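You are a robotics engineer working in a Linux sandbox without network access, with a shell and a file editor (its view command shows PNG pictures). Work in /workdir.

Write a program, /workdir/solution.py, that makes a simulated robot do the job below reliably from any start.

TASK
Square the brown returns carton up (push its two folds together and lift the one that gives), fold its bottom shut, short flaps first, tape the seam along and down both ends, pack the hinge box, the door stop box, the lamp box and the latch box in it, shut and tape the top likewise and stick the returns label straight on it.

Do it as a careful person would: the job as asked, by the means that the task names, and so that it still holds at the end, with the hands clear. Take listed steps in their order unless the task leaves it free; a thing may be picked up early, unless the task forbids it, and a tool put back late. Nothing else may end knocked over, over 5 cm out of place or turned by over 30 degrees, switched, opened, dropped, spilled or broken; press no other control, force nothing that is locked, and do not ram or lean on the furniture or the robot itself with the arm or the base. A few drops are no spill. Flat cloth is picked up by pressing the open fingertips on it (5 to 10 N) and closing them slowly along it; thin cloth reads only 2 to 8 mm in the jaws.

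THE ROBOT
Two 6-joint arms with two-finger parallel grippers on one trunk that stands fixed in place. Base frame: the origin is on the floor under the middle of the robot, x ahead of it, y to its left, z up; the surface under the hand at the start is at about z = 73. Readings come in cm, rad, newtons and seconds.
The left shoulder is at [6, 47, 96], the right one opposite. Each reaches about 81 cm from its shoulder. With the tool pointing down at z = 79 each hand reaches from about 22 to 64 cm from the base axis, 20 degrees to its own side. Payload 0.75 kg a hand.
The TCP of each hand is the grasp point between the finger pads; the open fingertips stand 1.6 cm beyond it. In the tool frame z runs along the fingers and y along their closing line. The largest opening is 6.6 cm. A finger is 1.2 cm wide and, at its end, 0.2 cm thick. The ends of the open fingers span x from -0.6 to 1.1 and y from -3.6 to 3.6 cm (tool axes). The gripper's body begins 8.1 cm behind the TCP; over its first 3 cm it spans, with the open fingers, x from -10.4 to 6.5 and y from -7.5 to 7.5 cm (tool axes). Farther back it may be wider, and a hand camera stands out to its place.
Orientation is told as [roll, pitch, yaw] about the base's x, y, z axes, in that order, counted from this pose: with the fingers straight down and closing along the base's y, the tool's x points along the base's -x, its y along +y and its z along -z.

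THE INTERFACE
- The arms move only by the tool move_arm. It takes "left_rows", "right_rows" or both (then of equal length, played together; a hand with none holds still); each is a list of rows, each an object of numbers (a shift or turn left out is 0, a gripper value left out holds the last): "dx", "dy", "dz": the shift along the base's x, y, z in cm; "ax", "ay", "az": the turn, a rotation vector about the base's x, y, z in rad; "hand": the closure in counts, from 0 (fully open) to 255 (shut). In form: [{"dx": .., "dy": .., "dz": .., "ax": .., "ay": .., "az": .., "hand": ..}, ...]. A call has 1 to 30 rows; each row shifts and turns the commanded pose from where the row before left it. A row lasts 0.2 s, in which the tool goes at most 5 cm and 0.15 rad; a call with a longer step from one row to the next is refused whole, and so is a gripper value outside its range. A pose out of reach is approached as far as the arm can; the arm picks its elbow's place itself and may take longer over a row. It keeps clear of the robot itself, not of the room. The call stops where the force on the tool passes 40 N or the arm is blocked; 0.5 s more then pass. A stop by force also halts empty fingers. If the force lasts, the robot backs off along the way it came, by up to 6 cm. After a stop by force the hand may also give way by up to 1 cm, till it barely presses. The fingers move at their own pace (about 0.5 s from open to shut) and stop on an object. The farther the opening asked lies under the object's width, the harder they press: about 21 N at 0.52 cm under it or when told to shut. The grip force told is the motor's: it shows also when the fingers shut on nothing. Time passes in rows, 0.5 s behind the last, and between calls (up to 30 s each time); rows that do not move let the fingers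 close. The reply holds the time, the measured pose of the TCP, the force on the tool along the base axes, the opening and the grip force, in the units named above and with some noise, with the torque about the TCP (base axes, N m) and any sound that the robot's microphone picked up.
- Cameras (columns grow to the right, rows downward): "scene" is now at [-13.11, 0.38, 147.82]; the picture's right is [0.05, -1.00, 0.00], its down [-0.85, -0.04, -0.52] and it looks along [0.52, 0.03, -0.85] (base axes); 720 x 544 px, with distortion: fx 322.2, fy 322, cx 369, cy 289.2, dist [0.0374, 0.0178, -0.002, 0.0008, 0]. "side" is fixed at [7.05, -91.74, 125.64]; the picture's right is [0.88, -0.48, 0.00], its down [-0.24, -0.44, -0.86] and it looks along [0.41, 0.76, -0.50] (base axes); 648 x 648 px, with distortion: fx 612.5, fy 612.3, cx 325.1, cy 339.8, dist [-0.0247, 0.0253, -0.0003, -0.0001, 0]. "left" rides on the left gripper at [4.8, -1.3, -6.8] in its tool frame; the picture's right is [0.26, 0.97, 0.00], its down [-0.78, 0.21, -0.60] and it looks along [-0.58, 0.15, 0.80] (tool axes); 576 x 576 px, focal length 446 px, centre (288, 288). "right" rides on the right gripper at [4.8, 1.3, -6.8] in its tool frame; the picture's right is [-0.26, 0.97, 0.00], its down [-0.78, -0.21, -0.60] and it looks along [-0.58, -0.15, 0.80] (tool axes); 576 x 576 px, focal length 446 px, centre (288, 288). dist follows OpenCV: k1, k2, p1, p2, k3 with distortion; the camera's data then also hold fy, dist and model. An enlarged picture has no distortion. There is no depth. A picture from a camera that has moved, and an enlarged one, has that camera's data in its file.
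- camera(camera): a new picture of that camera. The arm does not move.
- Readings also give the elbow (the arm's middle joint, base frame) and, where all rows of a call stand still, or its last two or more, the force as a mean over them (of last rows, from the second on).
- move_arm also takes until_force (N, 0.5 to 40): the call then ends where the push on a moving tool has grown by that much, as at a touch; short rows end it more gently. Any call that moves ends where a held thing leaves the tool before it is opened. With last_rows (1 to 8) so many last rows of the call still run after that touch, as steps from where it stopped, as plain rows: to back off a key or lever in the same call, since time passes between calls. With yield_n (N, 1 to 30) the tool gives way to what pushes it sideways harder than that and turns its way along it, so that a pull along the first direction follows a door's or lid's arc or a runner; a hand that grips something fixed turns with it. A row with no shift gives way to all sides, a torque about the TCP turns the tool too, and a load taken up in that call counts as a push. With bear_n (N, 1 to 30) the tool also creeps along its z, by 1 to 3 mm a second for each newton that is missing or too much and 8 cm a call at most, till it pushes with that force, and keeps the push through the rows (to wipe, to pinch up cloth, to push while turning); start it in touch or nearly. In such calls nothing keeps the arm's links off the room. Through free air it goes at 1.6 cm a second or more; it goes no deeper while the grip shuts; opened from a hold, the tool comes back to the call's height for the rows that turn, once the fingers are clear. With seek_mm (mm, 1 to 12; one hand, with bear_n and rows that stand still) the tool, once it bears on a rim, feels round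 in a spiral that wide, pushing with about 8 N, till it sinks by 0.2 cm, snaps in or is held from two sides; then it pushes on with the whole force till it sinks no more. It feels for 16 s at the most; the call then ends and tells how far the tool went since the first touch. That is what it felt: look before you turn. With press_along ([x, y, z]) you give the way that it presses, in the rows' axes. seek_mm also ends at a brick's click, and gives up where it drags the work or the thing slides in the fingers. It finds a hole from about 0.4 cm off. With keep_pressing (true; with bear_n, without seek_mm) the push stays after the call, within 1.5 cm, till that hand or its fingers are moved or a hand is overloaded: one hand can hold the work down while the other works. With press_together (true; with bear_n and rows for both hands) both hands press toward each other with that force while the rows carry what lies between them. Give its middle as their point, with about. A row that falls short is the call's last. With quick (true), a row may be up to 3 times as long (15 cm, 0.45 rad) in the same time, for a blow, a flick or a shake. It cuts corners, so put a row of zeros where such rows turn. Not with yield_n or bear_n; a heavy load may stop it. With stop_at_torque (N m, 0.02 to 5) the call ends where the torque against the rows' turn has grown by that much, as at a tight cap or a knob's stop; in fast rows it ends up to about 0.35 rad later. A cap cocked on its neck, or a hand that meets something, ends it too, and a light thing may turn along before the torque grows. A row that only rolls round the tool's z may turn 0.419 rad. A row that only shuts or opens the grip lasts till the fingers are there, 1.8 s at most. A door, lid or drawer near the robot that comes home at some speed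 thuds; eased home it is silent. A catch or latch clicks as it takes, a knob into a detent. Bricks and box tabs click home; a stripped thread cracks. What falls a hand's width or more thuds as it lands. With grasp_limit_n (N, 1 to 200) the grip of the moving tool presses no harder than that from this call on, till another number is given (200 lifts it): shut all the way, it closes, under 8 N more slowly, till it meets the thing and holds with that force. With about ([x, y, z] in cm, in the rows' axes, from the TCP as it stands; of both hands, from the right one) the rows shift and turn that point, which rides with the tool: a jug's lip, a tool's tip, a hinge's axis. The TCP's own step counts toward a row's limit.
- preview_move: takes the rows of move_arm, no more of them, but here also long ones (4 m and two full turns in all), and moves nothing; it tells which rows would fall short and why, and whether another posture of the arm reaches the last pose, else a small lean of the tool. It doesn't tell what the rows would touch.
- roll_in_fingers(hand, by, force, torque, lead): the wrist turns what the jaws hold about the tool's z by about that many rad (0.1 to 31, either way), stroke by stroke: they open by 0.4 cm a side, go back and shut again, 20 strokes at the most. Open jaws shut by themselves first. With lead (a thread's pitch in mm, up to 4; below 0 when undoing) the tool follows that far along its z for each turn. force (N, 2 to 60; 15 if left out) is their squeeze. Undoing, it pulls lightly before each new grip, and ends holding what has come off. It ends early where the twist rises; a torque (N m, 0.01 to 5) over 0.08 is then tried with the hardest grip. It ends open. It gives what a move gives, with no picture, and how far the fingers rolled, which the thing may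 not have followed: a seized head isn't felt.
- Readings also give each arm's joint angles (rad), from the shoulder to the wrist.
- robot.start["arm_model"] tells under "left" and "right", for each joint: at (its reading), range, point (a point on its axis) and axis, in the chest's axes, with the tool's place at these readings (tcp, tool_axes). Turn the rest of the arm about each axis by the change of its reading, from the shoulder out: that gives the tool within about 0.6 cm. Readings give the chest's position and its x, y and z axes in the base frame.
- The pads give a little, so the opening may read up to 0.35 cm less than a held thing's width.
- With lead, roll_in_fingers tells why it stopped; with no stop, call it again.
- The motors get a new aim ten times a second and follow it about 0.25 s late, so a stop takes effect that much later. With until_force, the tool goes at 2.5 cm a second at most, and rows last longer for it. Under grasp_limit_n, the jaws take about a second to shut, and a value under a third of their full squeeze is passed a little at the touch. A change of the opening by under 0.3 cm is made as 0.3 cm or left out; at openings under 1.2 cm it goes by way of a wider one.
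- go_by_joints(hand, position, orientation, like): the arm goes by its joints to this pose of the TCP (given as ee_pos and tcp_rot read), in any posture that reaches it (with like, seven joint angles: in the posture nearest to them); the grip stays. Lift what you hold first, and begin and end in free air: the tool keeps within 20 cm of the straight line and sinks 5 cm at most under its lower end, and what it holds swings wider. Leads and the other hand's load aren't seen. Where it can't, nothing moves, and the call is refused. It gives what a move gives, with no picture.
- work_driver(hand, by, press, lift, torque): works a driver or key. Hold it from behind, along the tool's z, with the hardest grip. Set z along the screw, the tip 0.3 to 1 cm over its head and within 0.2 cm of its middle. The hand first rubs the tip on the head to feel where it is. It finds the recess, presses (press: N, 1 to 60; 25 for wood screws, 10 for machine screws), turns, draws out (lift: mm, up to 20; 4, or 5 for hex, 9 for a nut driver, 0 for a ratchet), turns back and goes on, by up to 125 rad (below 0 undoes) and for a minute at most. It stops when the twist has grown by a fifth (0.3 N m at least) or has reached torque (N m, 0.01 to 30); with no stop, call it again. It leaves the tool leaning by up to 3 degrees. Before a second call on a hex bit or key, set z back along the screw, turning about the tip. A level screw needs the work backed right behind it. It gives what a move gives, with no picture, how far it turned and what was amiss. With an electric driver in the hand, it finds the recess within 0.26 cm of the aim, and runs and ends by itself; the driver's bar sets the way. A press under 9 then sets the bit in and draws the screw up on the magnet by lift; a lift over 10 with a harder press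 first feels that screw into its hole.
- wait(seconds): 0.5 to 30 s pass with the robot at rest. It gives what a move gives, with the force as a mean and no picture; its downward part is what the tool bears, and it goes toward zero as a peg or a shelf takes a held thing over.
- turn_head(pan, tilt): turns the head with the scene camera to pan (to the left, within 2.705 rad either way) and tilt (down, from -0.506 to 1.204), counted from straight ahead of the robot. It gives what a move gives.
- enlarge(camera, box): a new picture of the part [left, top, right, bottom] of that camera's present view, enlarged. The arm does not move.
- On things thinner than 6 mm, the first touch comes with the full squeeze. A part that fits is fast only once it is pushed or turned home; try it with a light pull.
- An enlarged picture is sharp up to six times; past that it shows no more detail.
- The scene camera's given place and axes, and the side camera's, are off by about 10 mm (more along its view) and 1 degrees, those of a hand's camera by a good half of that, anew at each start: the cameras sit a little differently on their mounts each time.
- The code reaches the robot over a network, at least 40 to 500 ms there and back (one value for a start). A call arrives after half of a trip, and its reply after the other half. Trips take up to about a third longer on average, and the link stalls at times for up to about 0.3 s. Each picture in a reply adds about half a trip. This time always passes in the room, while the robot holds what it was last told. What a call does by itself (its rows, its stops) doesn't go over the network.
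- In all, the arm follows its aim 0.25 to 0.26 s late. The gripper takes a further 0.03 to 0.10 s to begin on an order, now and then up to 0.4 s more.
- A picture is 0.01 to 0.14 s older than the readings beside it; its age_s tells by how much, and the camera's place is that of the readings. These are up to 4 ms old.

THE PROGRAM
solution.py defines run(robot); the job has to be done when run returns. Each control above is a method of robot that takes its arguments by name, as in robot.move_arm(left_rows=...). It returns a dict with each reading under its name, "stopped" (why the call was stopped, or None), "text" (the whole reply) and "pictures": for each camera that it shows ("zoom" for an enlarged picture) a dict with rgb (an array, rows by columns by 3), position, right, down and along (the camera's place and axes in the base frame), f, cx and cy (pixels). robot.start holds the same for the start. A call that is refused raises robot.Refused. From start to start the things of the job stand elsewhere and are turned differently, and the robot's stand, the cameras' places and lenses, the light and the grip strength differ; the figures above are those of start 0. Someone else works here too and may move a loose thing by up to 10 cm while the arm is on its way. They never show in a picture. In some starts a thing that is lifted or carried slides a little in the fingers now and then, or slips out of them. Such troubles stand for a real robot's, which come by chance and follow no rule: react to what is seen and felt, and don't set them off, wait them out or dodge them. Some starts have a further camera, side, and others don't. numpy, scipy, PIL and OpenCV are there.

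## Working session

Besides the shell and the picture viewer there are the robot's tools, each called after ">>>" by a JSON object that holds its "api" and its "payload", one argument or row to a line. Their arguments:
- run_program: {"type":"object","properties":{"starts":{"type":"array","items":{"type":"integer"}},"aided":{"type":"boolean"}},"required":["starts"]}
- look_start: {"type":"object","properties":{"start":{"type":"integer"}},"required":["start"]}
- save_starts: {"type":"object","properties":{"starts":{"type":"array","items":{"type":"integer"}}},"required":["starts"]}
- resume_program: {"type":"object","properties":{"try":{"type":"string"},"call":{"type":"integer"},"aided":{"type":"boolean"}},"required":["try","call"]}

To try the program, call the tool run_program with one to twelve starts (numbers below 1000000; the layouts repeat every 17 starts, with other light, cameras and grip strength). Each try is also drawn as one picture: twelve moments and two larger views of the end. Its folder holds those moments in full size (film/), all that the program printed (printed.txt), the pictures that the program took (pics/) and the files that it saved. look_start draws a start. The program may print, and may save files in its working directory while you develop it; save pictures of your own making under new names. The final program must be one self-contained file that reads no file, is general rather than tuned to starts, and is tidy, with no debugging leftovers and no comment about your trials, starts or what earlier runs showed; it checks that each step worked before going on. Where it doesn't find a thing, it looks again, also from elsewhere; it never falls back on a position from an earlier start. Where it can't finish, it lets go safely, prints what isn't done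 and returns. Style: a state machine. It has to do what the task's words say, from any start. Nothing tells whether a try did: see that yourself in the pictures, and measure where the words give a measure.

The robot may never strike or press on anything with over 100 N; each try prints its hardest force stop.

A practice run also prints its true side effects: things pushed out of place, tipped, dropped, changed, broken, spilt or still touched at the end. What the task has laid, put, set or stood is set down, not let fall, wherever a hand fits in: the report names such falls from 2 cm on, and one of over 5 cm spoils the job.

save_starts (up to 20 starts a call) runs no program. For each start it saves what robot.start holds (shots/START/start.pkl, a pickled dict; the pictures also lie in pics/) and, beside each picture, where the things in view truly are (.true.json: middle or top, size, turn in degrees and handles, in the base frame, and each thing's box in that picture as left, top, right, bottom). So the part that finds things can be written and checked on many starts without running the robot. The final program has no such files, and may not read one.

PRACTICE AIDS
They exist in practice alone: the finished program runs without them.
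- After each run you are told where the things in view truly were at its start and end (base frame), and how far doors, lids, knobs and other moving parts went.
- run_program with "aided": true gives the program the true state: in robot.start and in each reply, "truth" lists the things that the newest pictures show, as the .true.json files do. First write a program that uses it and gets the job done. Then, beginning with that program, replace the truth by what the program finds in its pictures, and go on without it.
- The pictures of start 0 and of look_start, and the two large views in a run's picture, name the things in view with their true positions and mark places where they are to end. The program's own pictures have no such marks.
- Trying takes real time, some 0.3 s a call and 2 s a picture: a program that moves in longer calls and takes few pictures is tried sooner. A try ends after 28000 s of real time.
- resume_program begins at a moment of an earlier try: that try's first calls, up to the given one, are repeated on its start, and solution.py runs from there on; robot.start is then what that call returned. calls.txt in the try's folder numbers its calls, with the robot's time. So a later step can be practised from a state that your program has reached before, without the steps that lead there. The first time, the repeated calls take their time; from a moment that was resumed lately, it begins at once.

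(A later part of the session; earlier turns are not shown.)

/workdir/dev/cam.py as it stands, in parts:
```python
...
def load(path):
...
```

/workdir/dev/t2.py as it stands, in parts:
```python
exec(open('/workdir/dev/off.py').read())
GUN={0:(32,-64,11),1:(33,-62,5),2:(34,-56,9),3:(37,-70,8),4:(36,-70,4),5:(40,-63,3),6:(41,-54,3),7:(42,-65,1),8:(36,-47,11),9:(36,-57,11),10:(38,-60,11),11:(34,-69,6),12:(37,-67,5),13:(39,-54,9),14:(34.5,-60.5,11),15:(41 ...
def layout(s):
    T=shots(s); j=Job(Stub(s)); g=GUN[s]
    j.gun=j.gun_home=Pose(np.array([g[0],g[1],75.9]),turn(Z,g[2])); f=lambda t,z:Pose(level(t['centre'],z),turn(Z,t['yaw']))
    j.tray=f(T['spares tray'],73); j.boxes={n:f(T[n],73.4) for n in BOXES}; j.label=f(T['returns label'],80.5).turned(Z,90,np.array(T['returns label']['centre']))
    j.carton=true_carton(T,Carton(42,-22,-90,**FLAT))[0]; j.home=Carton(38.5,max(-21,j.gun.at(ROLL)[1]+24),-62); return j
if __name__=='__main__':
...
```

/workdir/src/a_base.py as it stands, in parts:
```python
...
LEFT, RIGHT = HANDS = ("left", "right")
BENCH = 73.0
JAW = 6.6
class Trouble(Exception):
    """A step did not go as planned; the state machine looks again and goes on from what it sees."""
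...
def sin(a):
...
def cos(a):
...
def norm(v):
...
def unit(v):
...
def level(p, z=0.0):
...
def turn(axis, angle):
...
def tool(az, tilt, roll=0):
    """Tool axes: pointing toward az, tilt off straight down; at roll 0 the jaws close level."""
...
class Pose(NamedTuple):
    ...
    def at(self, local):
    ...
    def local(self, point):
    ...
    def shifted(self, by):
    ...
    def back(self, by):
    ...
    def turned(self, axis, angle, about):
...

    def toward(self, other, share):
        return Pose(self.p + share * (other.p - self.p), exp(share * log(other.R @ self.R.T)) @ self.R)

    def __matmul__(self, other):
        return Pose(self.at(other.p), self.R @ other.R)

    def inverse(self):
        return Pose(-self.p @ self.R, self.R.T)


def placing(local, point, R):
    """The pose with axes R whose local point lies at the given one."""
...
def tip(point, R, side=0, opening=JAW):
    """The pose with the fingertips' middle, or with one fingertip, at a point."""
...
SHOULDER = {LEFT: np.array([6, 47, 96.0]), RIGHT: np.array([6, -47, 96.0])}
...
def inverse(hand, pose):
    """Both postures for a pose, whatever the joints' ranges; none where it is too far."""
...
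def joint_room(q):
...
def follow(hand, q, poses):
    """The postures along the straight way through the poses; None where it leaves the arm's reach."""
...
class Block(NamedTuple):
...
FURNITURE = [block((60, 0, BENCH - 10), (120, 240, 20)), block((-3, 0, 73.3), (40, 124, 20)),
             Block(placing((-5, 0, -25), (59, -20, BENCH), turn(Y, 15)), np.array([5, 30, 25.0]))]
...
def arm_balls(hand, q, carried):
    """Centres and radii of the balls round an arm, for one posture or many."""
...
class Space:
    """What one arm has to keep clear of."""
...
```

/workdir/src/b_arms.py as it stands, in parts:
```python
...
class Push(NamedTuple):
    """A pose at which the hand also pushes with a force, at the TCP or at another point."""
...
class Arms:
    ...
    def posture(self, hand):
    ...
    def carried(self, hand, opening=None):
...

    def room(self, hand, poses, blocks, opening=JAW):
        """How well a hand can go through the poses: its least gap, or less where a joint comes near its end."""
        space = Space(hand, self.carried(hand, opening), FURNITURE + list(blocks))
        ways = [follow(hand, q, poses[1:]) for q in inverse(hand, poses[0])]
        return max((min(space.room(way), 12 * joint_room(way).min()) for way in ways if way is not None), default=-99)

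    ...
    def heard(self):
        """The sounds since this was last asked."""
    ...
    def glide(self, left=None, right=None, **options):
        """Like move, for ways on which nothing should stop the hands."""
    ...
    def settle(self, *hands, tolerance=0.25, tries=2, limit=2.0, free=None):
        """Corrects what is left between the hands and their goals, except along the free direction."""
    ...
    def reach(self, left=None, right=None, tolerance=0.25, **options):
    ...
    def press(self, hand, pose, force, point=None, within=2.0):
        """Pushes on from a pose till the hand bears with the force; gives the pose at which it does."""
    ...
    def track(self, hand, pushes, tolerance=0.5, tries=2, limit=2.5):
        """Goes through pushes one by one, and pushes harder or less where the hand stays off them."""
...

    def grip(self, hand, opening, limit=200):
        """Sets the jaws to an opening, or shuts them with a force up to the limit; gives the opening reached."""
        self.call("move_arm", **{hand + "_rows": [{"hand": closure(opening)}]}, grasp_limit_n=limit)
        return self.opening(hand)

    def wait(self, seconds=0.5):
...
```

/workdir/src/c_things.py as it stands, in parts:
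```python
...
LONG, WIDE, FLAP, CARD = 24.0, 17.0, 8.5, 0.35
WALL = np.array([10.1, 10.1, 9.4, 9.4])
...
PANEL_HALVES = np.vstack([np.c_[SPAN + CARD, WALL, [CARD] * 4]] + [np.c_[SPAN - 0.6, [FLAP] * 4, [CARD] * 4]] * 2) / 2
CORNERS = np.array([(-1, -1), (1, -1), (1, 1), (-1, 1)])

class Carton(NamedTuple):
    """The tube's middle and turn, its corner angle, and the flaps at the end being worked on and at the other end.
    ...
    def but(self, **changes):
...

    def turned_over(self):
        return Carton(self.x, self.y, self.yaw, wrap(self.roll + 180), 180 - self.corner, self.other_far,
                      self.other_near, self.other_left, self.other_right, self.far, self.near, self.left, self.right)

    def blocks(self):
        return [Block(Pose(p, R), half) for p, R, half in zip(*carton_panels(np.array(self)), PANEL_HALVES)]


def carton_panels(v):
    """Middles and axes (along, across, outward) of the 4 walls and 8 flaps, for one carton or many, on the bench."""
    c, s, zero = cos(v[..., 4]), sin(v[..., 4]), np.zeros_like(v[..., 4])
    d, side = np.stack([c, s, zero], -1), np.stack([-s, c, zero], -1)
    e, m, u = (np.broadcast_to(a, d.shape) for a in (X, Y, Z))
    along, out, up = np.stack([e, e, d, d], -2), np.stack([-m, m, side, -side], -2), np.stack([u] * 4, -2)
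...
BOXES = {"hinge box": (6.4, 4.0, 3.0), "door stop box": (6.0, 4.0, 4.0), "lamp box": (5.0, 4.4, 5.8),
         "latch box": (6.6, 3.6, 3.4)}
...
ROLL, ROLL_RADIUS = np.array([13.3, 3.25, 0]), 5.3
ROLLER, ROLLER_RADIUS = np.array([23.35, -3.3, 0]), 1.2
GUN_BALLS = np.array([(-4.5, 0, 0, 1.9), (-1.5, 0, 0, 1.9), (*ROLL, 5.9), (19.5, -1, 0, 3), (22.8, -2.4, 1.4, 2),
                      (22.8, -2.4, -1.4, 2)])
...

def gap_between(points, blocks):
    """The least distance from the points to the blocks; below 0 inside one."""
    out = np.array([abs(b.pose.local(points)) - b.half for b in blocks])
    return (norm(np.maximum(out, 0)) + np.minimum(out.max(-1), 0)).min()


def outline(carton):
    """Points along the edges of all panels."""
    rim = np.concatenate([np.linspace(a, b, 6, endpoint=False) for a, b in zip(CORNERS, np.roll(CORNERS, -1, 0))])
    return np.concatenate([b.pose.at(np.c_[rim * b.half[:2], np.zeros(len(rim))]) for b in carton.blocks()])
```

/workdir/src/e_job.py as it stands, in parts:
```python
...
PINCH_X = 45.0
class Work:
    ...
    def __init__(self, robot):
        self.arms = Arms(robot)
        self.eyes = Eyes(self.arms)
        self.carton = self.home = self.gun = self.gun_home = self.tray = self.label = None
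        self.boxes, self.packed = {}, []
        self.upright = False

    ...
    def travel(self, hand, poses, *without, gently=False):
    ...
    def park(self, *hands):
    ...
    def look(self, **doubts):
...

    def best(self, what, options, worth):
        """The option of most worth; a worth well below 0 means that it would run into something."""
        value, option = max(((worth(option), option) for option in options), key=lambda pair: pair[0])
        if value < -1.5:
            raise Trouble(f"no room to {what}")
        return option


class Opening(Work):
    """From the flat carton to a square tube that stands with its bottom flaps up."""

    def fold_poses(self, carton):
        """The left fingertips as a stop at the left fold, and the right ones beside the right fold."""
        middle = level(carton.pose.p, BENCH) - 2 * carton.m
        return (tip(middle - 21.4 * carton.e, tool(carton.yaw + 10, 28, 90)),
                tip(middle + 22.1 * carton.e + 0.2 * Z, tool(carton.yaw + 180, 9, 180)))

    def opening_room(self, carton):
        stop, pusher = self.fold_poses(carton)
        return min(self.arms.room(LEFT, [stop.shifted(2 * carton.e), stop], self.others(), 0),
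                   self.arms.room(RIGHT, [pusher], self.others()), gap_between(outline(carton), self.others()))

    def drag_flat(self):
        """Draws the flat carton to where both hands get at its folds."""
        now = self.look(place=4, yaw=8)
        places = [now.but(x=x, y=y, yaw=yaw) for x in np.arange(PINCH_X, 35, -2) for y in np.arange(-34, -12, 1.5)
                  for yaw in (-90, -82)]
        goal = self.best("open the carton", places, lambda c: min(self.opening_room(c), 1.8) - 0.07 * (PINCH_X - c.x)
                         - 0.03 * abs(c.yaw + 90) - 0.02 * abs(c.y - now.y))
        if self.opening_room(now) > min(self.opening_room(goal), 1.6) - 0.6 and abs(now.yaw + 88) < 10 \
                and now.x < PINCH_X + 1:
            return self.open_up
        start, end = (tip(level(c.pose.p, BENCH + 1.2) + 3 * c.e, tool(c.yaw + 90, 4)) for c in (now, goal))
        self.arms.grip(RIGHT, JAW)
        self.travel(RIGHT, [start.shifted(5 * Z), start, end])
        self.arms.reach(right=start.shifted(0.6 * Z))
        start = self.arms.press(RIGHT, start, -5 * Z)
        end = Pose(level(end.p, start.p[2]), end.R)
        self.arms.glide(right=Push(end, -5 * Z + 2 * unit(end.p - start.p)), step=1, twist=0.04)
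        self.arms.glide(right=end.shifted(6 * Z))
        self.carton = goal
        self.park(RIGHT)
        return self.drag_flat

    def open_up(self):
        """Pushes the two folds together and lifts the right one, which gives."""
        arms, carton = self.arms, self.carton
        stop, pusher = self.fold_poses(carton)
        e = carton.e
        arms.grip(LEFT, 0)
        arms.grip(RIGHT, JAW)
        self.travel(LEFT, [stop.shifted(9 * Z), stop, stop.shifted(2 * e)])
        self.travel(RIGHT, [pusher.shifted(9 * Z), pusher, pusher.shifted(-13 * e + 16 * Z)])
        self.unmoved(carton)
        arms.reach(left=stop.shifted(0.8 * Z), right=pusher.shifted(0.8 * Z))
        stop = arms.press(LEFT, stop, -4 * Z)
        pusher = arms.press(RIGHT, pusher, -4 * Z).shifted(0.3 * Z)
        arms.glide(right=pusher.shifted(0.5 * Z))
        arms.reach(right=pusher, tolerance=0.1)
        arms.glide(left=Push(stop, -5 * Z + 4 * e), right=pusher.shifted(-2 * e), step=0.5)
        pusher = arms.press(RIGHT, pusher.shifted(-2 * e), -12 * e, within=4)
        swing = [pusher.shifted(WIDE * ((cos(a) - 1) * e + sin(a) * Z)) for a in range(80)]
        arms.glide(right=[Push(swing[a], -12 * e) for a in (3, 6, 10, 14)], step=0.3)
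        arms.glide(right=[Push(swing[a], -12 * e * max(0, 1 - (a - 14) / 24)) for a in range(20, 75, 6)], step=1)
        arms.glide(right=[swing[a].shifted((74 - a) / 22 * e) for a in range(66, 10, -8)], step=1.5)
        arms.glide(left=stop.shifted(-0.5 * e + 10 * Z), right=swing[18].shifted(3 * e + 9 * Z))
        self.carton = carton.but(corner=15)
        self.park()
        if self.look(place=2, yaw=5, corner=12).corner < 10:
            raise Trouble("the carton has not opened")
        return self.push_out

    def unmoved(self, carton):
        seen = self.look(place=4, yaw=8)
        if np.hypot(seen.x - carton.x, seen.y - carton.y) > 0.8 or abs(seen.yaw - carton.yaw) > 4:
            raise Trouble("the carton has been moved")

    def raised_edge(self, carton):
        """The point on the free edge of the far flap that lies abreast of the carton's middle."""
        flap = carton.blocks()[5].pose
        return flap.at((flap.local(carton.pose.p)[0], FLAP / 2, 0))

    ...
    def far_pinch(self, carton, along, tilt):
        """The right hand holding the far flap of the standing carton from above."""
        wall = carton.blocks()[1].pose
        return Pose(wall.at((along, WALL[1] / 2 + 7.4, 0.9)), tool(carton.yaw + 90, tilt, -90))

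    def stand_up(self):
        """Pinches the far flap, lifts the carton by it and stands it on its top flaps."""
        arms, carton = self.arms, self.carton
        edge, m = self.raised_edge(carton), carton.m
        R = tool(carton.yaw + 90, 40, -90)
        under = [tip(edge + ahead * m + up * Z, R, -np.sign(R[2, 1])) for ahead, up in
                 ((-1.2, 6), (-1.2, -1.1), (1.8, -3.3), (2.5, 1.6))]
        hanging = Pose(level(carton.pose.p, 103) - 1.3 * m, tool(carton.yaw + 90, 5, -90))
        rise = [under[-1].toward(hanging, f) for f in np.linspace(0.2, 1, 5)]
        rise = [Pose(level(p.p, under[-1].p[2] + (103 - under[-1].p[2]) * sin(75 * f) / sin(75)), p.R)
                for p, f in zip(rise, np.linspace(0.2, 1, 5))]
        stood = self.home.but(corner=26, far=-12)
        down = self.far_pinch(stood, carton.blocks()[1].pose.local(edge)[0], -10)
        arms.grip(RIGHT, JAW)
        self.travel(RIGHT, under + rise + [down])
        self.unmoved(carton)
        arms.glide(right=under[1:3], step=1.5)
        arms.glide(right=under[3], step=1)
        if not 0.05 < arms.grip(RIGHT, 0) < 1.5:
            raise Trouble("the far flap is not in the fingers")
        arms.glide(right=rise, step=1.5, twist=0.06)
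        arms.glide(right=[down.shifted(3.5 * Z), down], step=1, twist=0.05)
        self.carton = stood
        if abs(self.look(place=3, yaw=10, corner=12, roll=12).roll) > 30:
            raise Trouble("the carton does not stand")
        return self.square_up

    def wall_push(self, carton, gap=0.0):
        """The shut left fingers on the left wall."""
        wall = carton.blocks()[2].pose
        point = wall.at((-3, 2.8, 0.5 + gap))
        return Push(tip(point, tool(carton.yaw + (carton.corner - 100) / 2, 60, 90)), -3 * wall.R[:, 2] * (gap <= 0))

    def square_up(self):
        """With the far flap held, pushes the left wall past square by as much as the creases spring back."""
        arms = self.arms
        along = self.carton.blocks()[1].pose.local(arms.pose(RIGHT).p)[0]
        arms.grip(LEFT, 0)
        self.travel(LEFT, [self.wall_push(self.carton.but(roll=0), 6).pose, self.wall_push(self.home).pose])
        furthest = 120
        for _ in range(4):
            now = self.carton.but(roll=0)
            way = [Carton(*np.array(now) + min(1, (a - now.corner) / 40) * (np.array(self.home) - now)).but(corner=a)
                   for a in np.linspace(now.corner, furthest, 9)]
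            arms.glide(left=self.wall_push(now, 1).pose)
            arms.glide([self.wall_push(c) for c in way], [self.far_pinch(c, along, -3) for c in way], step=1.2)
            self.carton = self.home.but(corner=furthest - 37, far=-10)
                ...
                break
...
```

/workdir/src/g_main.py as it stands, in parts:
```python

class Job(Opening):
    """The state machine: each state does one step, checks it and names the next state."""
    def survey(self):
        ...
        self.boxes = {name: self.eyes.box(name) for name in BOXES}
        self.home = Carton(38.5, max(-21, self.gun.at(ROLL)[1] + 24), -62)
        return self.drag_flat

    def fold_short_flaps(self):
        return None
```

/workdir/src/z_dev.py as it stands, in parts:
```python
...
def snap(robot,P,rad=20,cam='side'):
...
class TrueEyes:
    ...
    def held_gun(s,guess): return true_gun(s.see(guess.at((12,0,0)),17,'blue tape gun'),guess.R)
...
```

View /workdir/v/a.png

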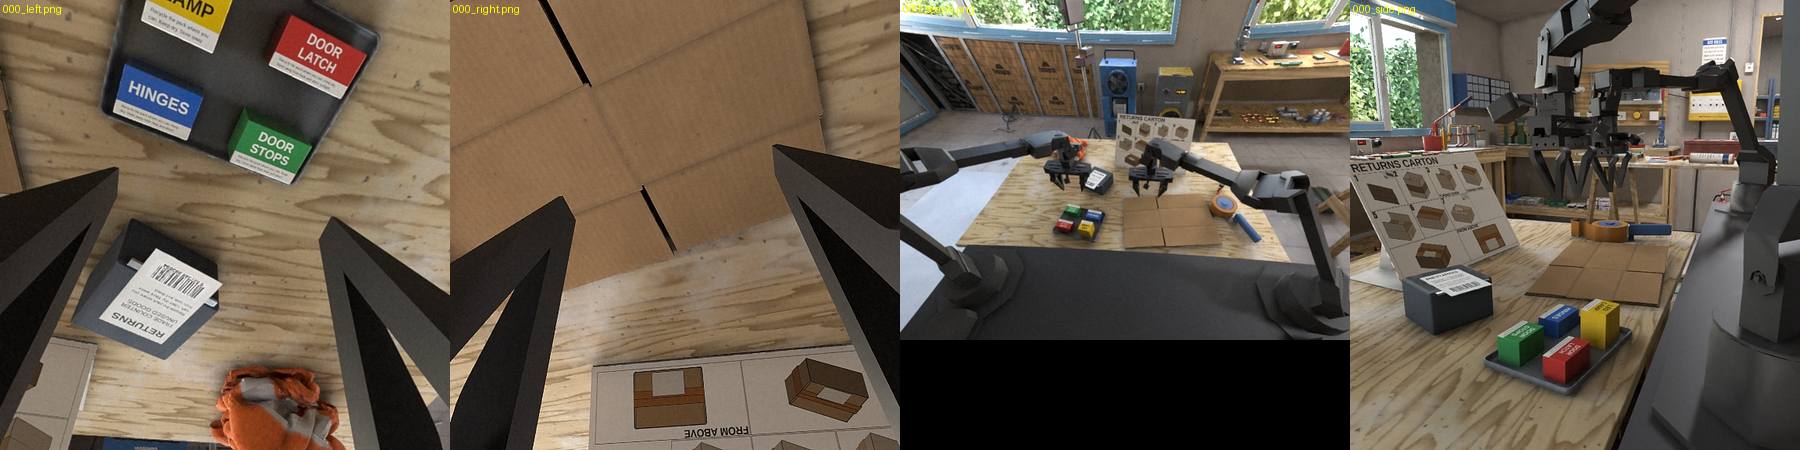

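```bash
cd /workdir && python3 - <<'E'
s=open('src/c_things.py').read()
a=s.index('def gap_between'); 
s=s[:a]+'''def gap_between(points, blocks):
    """The least distance, seen from above, from the points to upright blocks; below 0 inside one."""
    out = np.array([abs(b.pose.local(points)) - b.half for b in blocks])[..., :2]
    return (norm(np.maximum(out, 0)) + np.minimum(out.max(-1), 0)).min()


def outline(blocks):
    """Points along the edges of the blocks."""
    rim = np.concatenate([np.linspace(a, b, 6, endpoint=False) for a, b in zip(CORNERS, np.roll(CORNERS, -1, 0))])
    return np.concatenate([b.pose.at(np.c_[rim * b.half[:2], np.zeros(len(rim))]) for b in blocks])
'''
s=s.replace('''    def turned_over(self):''','''    def toward(self, other, share):
        return Carton(*np.array(self) + share * (np.array(other) - self))

    def at_place_of(self, other):
        return self.but(x=other.x, y=other.y, yaw=other.yaw)

    def lies_at(self, other, distance, angle):
        return np.hypot(self.x - other.x, self.y - other.y) < distance and abs(self.yaw - other.yaw) < angle

    def turned_over(self):''')
s=s.replace("CORNERS = np.array","NEAR, FAR, LEFT_END, RIGHT_END = range(4)\nCORNERS = np.array")
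s=s.replace('''        return [Block(Pose(p, R), half) for p, R, half in zip(*carton_panels(np.array(self)), PANEL_HALVES)]
''','''        return [Block(Pose(p, R), half) for p, R, half in zip(*carton_panels(np.array(self)), PANEL_HALVES)]

    def wall(self, side):
        return self.blocks()[side].pose

    def flap(self, side):
        return self.blocks()[4 + side].pose
''')
open('src/c_things.py','w').write(s)

s=open('src/b_arms.py').read()
s=s.replace('''    def room(self, hand, poses, blocks, opening=JAW):
        """How well a hand can go through the poses: its least gap, or less where a joint comes near its end."""
        space = Space(hand, self.carried(hand, opening), FURNITURE + list(blocks))
''','''    def swept(self, hand, poses):
        """The balls that an arm passes through on its way from where it is through the poses."""
        way = follow(hand, self.posture(hand), poses)
        if way is None:
            raise Trouble(f"the {hand} arm can't follow its way")
        centres, radii = arm_balls(hand, way[::4], self.carried(hand))
        return centres.reshape(-1, 3), np.tile(radii, len(centres))

    def room(self, hand, poses, blocks, opening=JAW, other=None):
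        """How well a hand can go through the poses: its least gap, or less where a joint comes near its end."""
        space = Space(hand, self.carried(hand, opening), FURNITURE + list(blocks), other)
''')
s=s.replace('''    def grip(self, hand, opening, limit=200):''','''    def rise(self, hand, by):
        """Lifts a hand straight up, leaning it outward as little as the wrist needs."""
        top = self.pose(hand).shifted(by * Z)
        axis = unit(np.cross(top.p - SHOULDER[hand], Z))
        for lean in (0, 8, 16, 28, 45):
            way = follow(hand, self.posture(hand), [top.turned(axis, lean, top.p)])
            if way is not None and joint_room(way[-1]) > 0.05:
                return self.glide(**{hand: top.turned(axis, lean, top.p)})
        raise Trouble(f"the {hand} arm can't rise")

    def grip(self, hand, opening, limit=200):''')
open('src/b_arms.py','w').write(s)

s=open('src/e_job.py').read()
a=s.index('    def best(self'); b=s.index('class Opening')
s=s[:a]+'''    def unmoved(self):
        """Makes sure that nobody has moved the carton while the arms were on their way."""
        before = self.carton
        if not self.look(place=5, yaw=10).lies_at(before, 1.0, 5):
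            raise Trouble("the carton has been moved")

    def best(self, what, options, room, cost=lambda option: 0, enough=2.0):
        """The option that leaves the most room, up to enough, for the least cost."""
        worth, choice, gap = -np.inf, None, -np.inf
        for option in sorted(options, key=cost):
            if enough - cost(option) <= worth:
                break
            left = room(option)
            if min(left, enough) - cost(option) > worth:
                worth, choice, gap = min(left, enough) - cost(option), option, left
        if gap < -0.8:
            raise Trouble(f"there is no room to {what}")
        return choice


'''+s[b:]
a=s.index('    def opening_room'); b=s.index('    def open_up')
s=s[:a]+'''    def opening_room(self, carton):
        stop, pusher = self.fold_poses(carton)
        others = self.others()
        return min(self.arms.room(LEFT, [stop.shifted(2 * carton.e), stop], others, 0),
                   self.arms.room(RIGHT, [pusher], others), gap_between(outline(carton.blocks()), others))

    def drag_poses(self, carton):
        """Fingertips on the flat carton: the left ones near its left corner, the right ones beyond its middle."""
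        middle = level(carton.pose.p, BENCH + 1.0)
        return {LEFT: tip(middle - 16 * carton.e - 9 * carton.m, tool(carton.yaw + 25, 12)),
                RIGHT: tip(middle + 3 * carton.e, tool(carton.yaw + 120, 4))}

    def drag_flat(self):
        """Draws the flat carton to where both hands get at its folds; it takes two hands to turn it."""
        arms, now = self.arms, self.look(place=5, yaw=10)
        places = [now.but(x=x, y=y, yaw=yaw) for x in np.arange(PINCH_X, 35, -2) for y in np.arange(-36, -2, 1.5)
                  for yaw in (-90, -83)]
        goal = self.best("open the carton", places, self.opening_room,
                         lambda c: 0.07 * (PINCH_X - c.x) + 0.04 * abs(c.yaw + 90) + 0.02 * abs(c.y - now.y), 1.8)
        if self.opening_room(now) > min(self.opening_room(goal), 1.6) - 0.6 and abs(now.yaw + 88) < 8 \\
                and now.x < PINCH_X + 1:
            return self.open_up
        start, end = self.drag_poses(now), self.drag_poses(goal)
        both = abs(goal.yaw - now.yaw) > 3 and arms.room(LEFT, [start[LEFT], end[LEFT]], self.others(), 0) > 0.5
        if not both:
            goal = goal.but(yaw=now.yaw)
            start, end = {RIGHT: start[RIGHT]}, self.drag_poses(goal)
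        for hand in start:
            arms.grip(hand, 0)
            self.travel(hand, [start[hand].shifted(5 * Z), start[hand], end[hand]])
        self.unmoved()
        arms.reach(**{hand: pose.shifted(0.8 * Z) for hand, pose in start.items()})
        height = {hand: arms.press(hand, pose, -5 * Z).p[2] for hand, pose in start.items()}
        arms.glide(**{h: Push(Pose(level(end[h].p, height[h]), end[h].R), -5 * Z + 1.5 * unit(end[h].p - start[h].p))
                      for h in start}, step=1, twist=0.04)
        arms.glide(**{hand: arms.pose(hand).shifted(6 * Z) for hand in start})
        self.carton = goal
        self.park()
        return self.drag_flat

'''+s[b:]
a=s.index('    def unmoved(self, carton)'); b=s.index('    def raised_edge')
s=s[:a]+s[b:]
s=s.replace("self.unmoved(carton)","self.unmoved()").replace("carton.blocks()[5].pose","carton.flap(FAR)").replace("carton.blocks()[1].pose.local(edge)","carton.wall(FAR).local(edge)").replace("carton.blocks()[2].pose","carton.wall(LEFT_END)")
s=s.replace('''        wall = carton.blocks()[1].pose
        return Pose(wall.at((along, WALL[1] / 2 + 7.4, 0.9)), tool(carton.yaw + 90, tilt, -90))''','''        return Pose(carton.flap(FAR).at((along, 2.9, 0)), tool(carton.yaw + 90, tilt, -90))''')
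a=s.index('    def square_up')
s=s[:a]+'''    def take_far_flap(self):
        arms, carton = self.arms, self.carton
        pinch = self.far_pinch(carton, 0, 3)
        arms.grip(RIGHT, 4)
        self.travel(RIGHT, [pinch.shifted(5 * Z), pinch, self.far_pinch(self.home, 0, 3)])
        self.unmoved()
        arms.reach(right=pinch)
        if arms.grip(RIGHT, 0) < 0.05:
            raise Trouble("the far flap is not in the fingers")
        return self.square_up

    def square_up(self):
        """Draws the carton to its place by the far flap, and pushes its left wall past square till it stays square."""
        arms = self.arms
        along = self.carton.wall(FAR).local(arms.pose(RIGHT).p)[0]
        self.carton = self.carton.but(roll=0, far=-5).at_place_of(self.home)
        arms.glide(right=self.far_pinch(self.carton, along, -2), step=1, twist=0.05)
        furthest = 85 + (37 if self.carton.corner < 70 else 130 - self.carton.corner)
        for _ in range(4):
            now = self.carton.but(roll=0)
            if now.corner > 87.5:
                break
            way = [now.at_place_of(self.home).but(corner=a) for a in np.linspace(now.corner, furthest, 9)]
            arms.grip(LEFT, 0)
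            self.travel(LEFT, [self.wall_push(now, 7).pose] + [self.wall_push(c).pose for c in way])
            arms.glide(left=self.wall_push(now, 1).pose)
            arms.glide([self.wall_push(c) for c in way], [self.far_pinch(c, along, -2) for c in way], step=1.2)
            self.carton = way[0].but(corner=min(furthest - 43, 90))
            arms.glide([self.wall_push(self.carton, gap).pose for gap in (1, 7)],
                       self.far_pinch(self.carton, along, -2), step=1.2)
            arms.wait(2.5)
            furthest += min(91 - self.look(place=2, yaw=6, corner=10).corner, 15)
        arms.grip(RIGHT, 3)
        arms.rise(RIGHT, 6)
        self.park()
        if abs(self.look(place=2, yaw=5, corner=6, flaps=8).corner - 90) > 6:
            raise Trouble("the carton is not square")
        return self.pack if self.upright and len(self.packed) < len(BOXES) else self.fold_short_flaps


class Shutting(Work):
    """Folds the flaps at the upper end; the left hand ends up holding them down."""

    def edge_press(self, angle):
        """The right fingers' lower edges on the free edge of the right flap."""
        edge = self.carton.but(right=angle).flap(RIGHT_END).at((0, FLAP / 2, 0))
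        return placing((1.43, 0, -0.79), edge, tool(self.carton.yaw + 180, 50))

    def left_finger(self, s, t, z):
        """The open left hand, lying along the carton, with its near fingertip at a point of the lid."""
        return tip(self.carton.lid.at((s, t, z)), tool(self.carton.yaw, 60), -1)

    def cage(self, angle, t=-10.2, force=0.0, inward=0.0):
        """One left finger on the left flap, and the other one outside the near wall."""
        carton = self.carton.but(left=angle)
        flap = carton.flap(LEFT_END)
        s, _, z = carton.lid.local(flap.at((0, 0.4, 0.6)))
        pose = self.left_finger(s, t, z)
        return Push(pose, -force * flap.R[:, 2] + inward * carton.m, pose.at((0, 2, 1.6)))

    def fold_short_flaps(self):
        """The right hand folds the right flap, whose card then keeps the carton square while the left one is folded."""
        arms, carton = self.arms, self.look(place=5, yaw=10, corner=5, flaps=25)
        if not carton.lies_at(self.home, 2.5, 7) or carton.corner < 84:
            return self.take_far_flap
        start, first = self.edge_press(carton.right), self.cage(carton.left - 5).pose
        for hand in HANDS:
            arms.grip(hand, JAW)
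        self.travel(LEFT, [first.back(6), first, self.cage(100).pose])
        self.travel(RIGHT, [start.shifted(4 * Z), start, self.edge_press(95)])
        self.unmoved()
        arms.reach(left=first.back(1), right=start.shifted(0.8 * Z))
        lower = arms.press(RIGHT, start, -9 * Z).p - start.p
        arms.glide(right=[Push(self.edge_press(a).shifted(lower), -9 * Z) for a in np.linspace(carton.right, 95, 10)],
                   step=1)
        arms.settle(RIGHT, free=Z)
        arms.track(LEFT, [self.cage(a, force=3 + a / 20) for a in np.linspace(carton.left, 100, 5)[1:]], tries=1)
        self.carton = carton.but(left=95, right=50)
        arms.glide(right=[self.edge_press(a).shifted(1.5 * Z) for a in (80, 60, 40)] + [self.edge_press(20).shifted(6 * Z)])
        return self.crease_right_flap

    def crease_right_flap(self):
        """Pinches the right flap toward its wall, so that it springs back no further than level."""
        arms = self.arms
        carton = self.look(place=2, yaw=6, corner=3, flaps=15)
        if carton.left < 80 or carton.right < 35:
            raise Trouble("the short flaps have not folded")
        above, low, astride = (tip(carton.lid.at((s, 0, z)), tool(carton.yaw + 180, 5, 90))
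                               for s, z in ((10.5, 9), (10.5, -2.85), (11.5, -2.85)))
        self.travel(RIGHT, [above, low])
        arms.reach(right=above.shifted(-3 * Z))
        arms.glide(right=[Push(low, -4 * Z), Push(astride, -2 * Z)], step=1.5)
        for opening in (1.7, 0.9, JAW):
            arms.grip(RIGHT, opening)
        arms.glide(right=astride.shifted(15 * Z), step=4)
        self.carton = carton.but(right=88)
        return self.fold_far_flap

    def right_finger(self, t, z, lean=0):
        """The open right hand, pointing down, with its near fingertip at a point of the lid."""
        R = turn(self.carton.e, lean) @ tool(self.carton.yaw + 180, 18)
        return tip(self.carton.lid.at((-3.5, t, z)), R, 1)

    def fold_far_flap(self):
        """The right hand pushes the far flap shut while the left one keeps the carton from sliding."""
        arms, carton = self.arms, self.carton
        behind = max(carton.lid.local(carton.flap(FAR).at((0, FLAP / 2, 0)))[1], 8.7) + 1.6
        self.travel(RIGHT, [self.right_finger(behind, 12), self.right_finger(behind, 5.5), self.right_finger(2.4, 0.2)])
        carton = self.look(place=2, yaw=5, corner=3, flaps=12)
        if carton.right < 82:
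            return self.crease_right_flap
        m = carton.m
        arms.reach(left=None, right=[self.right_finger(behind, 11), self.right_finger(behind, 5.5)])
        arms.glide(left=self.cage(100, -8.9, 8, 4), step=1)
        way = ((8.5, 5.5, 4, 0), (5, 5, 6, 2), (2.6, 3.6, 5, 4), (2.2, 1.5, 3, 6))
        arms.glide([self.cage(100, -8.9, 8, inward) for _, _, inward, _ in way],
                   [Push(self.right_finger(t, z), -inward * m - down * Z) for t, z, inward, down in way], step=1)
        arms.glide(self.cage(100, -8.9, 8), Push(self.right_finger(2.4, 0.2, -10), -12 * Z), step=1)
        arms.glide(left=[self.cage(100, -10.2, 3), self.cage(60).pose, self.left_finger(-7.5, -10.4, 6)])
        self.carton = carton.but(far=88, left=88)
        if self.look(place=2, yaw=6, corner=3, flaps=15).far < 75:
            raise Trouble("the far flap has not folded")
        return self.fold_near_flap

    def fold_near_flap(self):
        """The left hand pushes the near flap shut, and ends with a finger on each long flap."""
        arms, m = self.arms, self.carton.m
        way = ((-8, 5.5, 4, 0), (-6.5, 5.2, 5, 1), (-5, 4.6, 5, 2), (-3.8, 3.6, 4, 4), (-3.3, 2.2, 2, 6))
        arms.reach(left=self.left_finger(-6.5, -10, 5.8))
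        arms.track(LEFT, [Push(self.left_finger(-6.5, t, z), inward * m - down * Z) for t, z, inward, down in way])
        arms.bias[LEFT] *= 0.5
        arms.glide(left=Push(self.left_finger(-6.5, -3.3, 0.6), -15 * Z), step=1)
        arms.rise(RIGHT, 10)
        self.carton = self.carton.but(near=88, far=88)
        self.park(RIGHT)
        carton = self.look(place=2, yaw=6, corner=3, flaps=15)
        if min(carton.near, carton.far) < 82:
            raise Trouble("the long flaps are not shut")
        return self.fetch_gun


GUN_GRASP = Pose(np.array([4.8, 0, -0.4]), tool(0, 35, 180))
GUN_HELD = Pose(np.array([4.5, 0, 0.8]), tool(0, 50.5, 180))
GUN_LAID = Pose(np.array([4.6, 0, 0.3]), tool(0, 42, 180))
TAPE_END, TAPE_DROP = LONG / 2 + CARD + ROLLER_RADIUS, 5.8
TAPE_TOP = CARD / 2 + ROLLER_RADIUS


class Taping(Work):
    """Tapes the seam with the gun in the right hand, from the right end to the left one."""

    def fetch_gun(self):
        arms = self.arms
        self.gun = self.eyes.gun(self.gun)
        grasp = self.gun @ GUN_GRASP
        arms.grip(RIGHT, JAW)
        self.travel(RIGHT, [grasp.back(9), grasp, grasp.shifted(24 * Z)])
        if norm(self.eyes.gun(self.gun).p - self.gun.p) > 1:
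            raise Trouble("the tape gun has been moved")
        arms.reach(right=grasp.back(3))
        arms.reach(right=grasp)
        if not 1.2 < arms.grip(RIGHT, 0) < 2.6:
            raise Trouble("the tape gun's handle is not in the fingers")
        self.hold_gun(GUN_HELD.inverse())
        arms.glide(right=Push(grasp.shifted(10 * Z), 4 * Z), step=0.6)
        arms.glide(right=Push(grasp.shifted(24 * Z), 4 * Z), step=1.5)
        return self.tape_right_end

    def hold_gun(self, held):
        self.gun, self.held = None, held
        self.arms.load[RIGHT] = np.c_[held.at(GUN_BALLS[:, :3]), GUN_BALLS[:, 3]]

    def check_gun(self):
        """Sees how the gun sits in the fingers."""
        if self.arms.opening(RIGHT) < 1.0:
            raise Trouble("the tape gun has slipped out")
        hand = self.arms.pose(RIGHT)
        self.hold_gun(hand.inverse() @ self.eyes.held_gun(hand @ self.held))

    def roller(self, s, z, lean, along=0.0, down=0.0):
        """The roller over a point of the seam, pushing; lean is the gun's slope, 90 with its head straight down."""
        lid = self.carton.lid
        head = -cos(lean) * lid.R[:, 0] - sin(lean) * Z
        gun = placing(ROLLER, lid.at((s, 0, z)), np.stack([head, np.cross(-lid.R[:, 1], head), -lid.R[:, 1]], 1))
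        return Push(gun @ self.held.inverse(), along * lid.R[:, 0] - down * Z, gun.at(ROLLER))

    def press_roller(self, s, z, lean, along=0.0, down=0.0):
        """Presses the roller on; gives how far from the given point it meets the carton."""
        push = self.roller(s, z, lean, along, down)
        return (self.arms.press(RIGHT, *push).p - push.pose.p) @ self.carton.lid.R

    def tape_right_end(self):
        """Starts the tape low on the right wall and draws it up, round the edge and along the first part of the seam."""
        arms = self.arms
        self.travel(RIGHT, [self.roller(s, z, 70).pose for s, z in ((TAPE_END + 4, -2), (TAPE_END, -TAPE_DROP), (3, 2))],
                    gently=True)
        self.look(place=1, yaw=3)
        for gap in (2.5, 1):
            self.check_gun()
            arms.reach(right=self.roller(TAPE_END + gap, -TAPE_DROP, 70).pose)
        arms.heard()
        end = TAPE_END + self.press_roller(TAPE_END, -TAPE_DROP, 70, -3)[0]
        arms.glide(right=self.roller(end, 0, 70, -3), step=0.6)
        arms.glide(right=[self.roller(end - ROLLER_RADIUS * (1 - cos(a)), TAPE_TOP * sin(a), 70, -3 * cos(a), 4 * sin(a))
                          for a in (30, 60, 90)], step=0.3)
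        top = TAPE_TOP + self.press_roller(11.5, TAPE_TOP, 72, -1, 5)[2]
        arms.glide(right=self.roller(3, top, 76, -1, 5), step=0.8)
        if "rip" not in arms.heard():
            raise Trouble("the tape has not caught")
        return self.tape_left_end

    def steady(self, other, along=(-6, -8, -4)):
        """Moves the left fingertips onto the far flap, clear of the other arm, and presses the carton down."""
        arms, carton = self.arms, self.carton
        spots = [tip(carton.lid.at((s, 5.8, 0.3)), tool(carton.yaw - skew, tilt, roll))
                 for s in along for skew in (50, 35, 65) for tilt in (55, 65, 45) for roll in (-90, 0, 90)]
        blocks = self.others()
        spot = self.best("steady the carton", spots, lambda p: min(
            arms.room(LEFT, [p.shifted(4 * Z), p], blocks, 0, other), arms.room(LEFT, [p.shifted(Z)], carton.blocks(), 0) + 1))
        arms.rise(LEFT, 5)
        arms.grip(LEFT, 0)
        self.travel(LEFT, [spot.shifted(4 * Z), spot])
        arms.reach(left=spot.shifted(Z))
        arms.press(LEFT, spot, -16 * Z)

    def tape_left_end(self):
        """Draws the tape along the rest of the seam, round the left edge and down the left wall."""
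        arms = self.arms
        away = [self.roller(s, z, lean).pose for s, z, lean in
                ((-TAPE_END - 2, -TAPE_DROP, 148), (-TAPE_END - 2, 3, 140), (-8, 10, 110), (4, 12, 85))]
        self.steady(arms.swept(RIGHT, [self.roller(-11, TAPE_TOP, 100).pose, self.roller(-12, TAPE_TOP, 150).pose] + away))
        self.check_gun()
        top = TAPE_TOP + self.press_roller(3, TAPE_TOP, 76, 0, 5)[2]
        arms.glide(right=[self.roller(s, top, lean, -1, 5) for s, lean in ((-5, 90), (-11.8, 100))], step=0.8)
        arms.glide(right=[self.roller(-12, top + 1, 105).pose, self.roller(-12.5, top + 1.2, 150).pose], twist=0.07)
        self.check_gun()
        arms.reach(right=[self.roller(-TAPE_END - 1, z, 150).pose for z in (top, -0.8)], step=1)
        end = -TAPE_END + self.press_roller(-TAPE_END, -0.8, 150, 3)[0]
        arms.glide(right=self.roller(end, -TAPE_DROP, 150, 3), step=0.6)
        arms.glide(right=away, step=1.5)
        arms.rise(LEFT, 6)
        self.park(LEFT)
        return self.return_gun

    def return_gun(self):
        arms = self.arms
        laid = self.gun_home @ GUN_LAID
        self.travel(RIGHT, [laid.shifted(14 * Z), laid], gently=True)
        self.check_gun()
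        off = level(self.gun_home.at(ROLL) - (laid @ self.held).at(ROLL))
        laid = laid.shifted(off)
        arms.reach(right=Push(laid.shifted(4 * Z), 4 * Z), step=1.5)
        arms.glide(right=laid, step=0.5)
        arms.grip(RIGHT, JAW)
        self.gun, arms.load[RIGHT] = self.gun_home, np.zeros((0, 4))
        arms.glide(right=[laid.back(3), laid.back(9).shifted(5 * Z)])
        self.park(RIGHT)
        self.gun = self.eyes.gun(self.gun)
        self.look(place=3, yaw=8)
        return self.stick_label if self.upright else self.lay_on_side
'''
s=s.replace("arms.reach(left=None, right=","arms.reach(right=")
s=s.replace("self.carton = self.home = self.gun = self.gun_home = self.tray = self.label = None","self.carton = self.home = self.gun = self.gun_home = self.held = self.tray = self.label = None")
open('src/e_job.py','w').write(s)
s=open('src/g_main.py').read()
s=s.replace("class Job(Opening)","class Job(Opening, Shutting, Taping)").replace("Carton(38.5, max(-21, self.gun.at(ROLL)[1] + 24), -62)","Carton(38.5, max(-22, self.gun.at(ROLL)[1] + 20.5), -57)").replace("def fold_short_flaps","def lay_on_side")
open('src/g_main.py','w').write(s)
E
cat > dev/cfg.py <<'E'
TRACE=('fold_short_flaps','crease_right_flap','fold_far_flap','fold_near_flap','tape_right_end','tape_left_end','fetch_gun','return_gun')
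def _s(j): snap(j.arms.robot,j.carton.lid.p,20)
HOOK={k:_s for k in('crease_right_flap','fold_far_flap','fold_near_flap','fetch_gun','tape_left_end','return_gun','lay_on_side')}
E
python3 dev/mx.py; sed -i 's/max(-21,j.gun.at(ROLL)\[1\]+24),-62/max(-22,j.gun.at(ROLL)[1]+20.5),-57/; s/8:(36,-47,11)/8:(34.3,-46.9,20)/; s/13:(39,-54,9)/13:(36,-56.9,9)/' dev/t2.py
```

```text
(no output)
```

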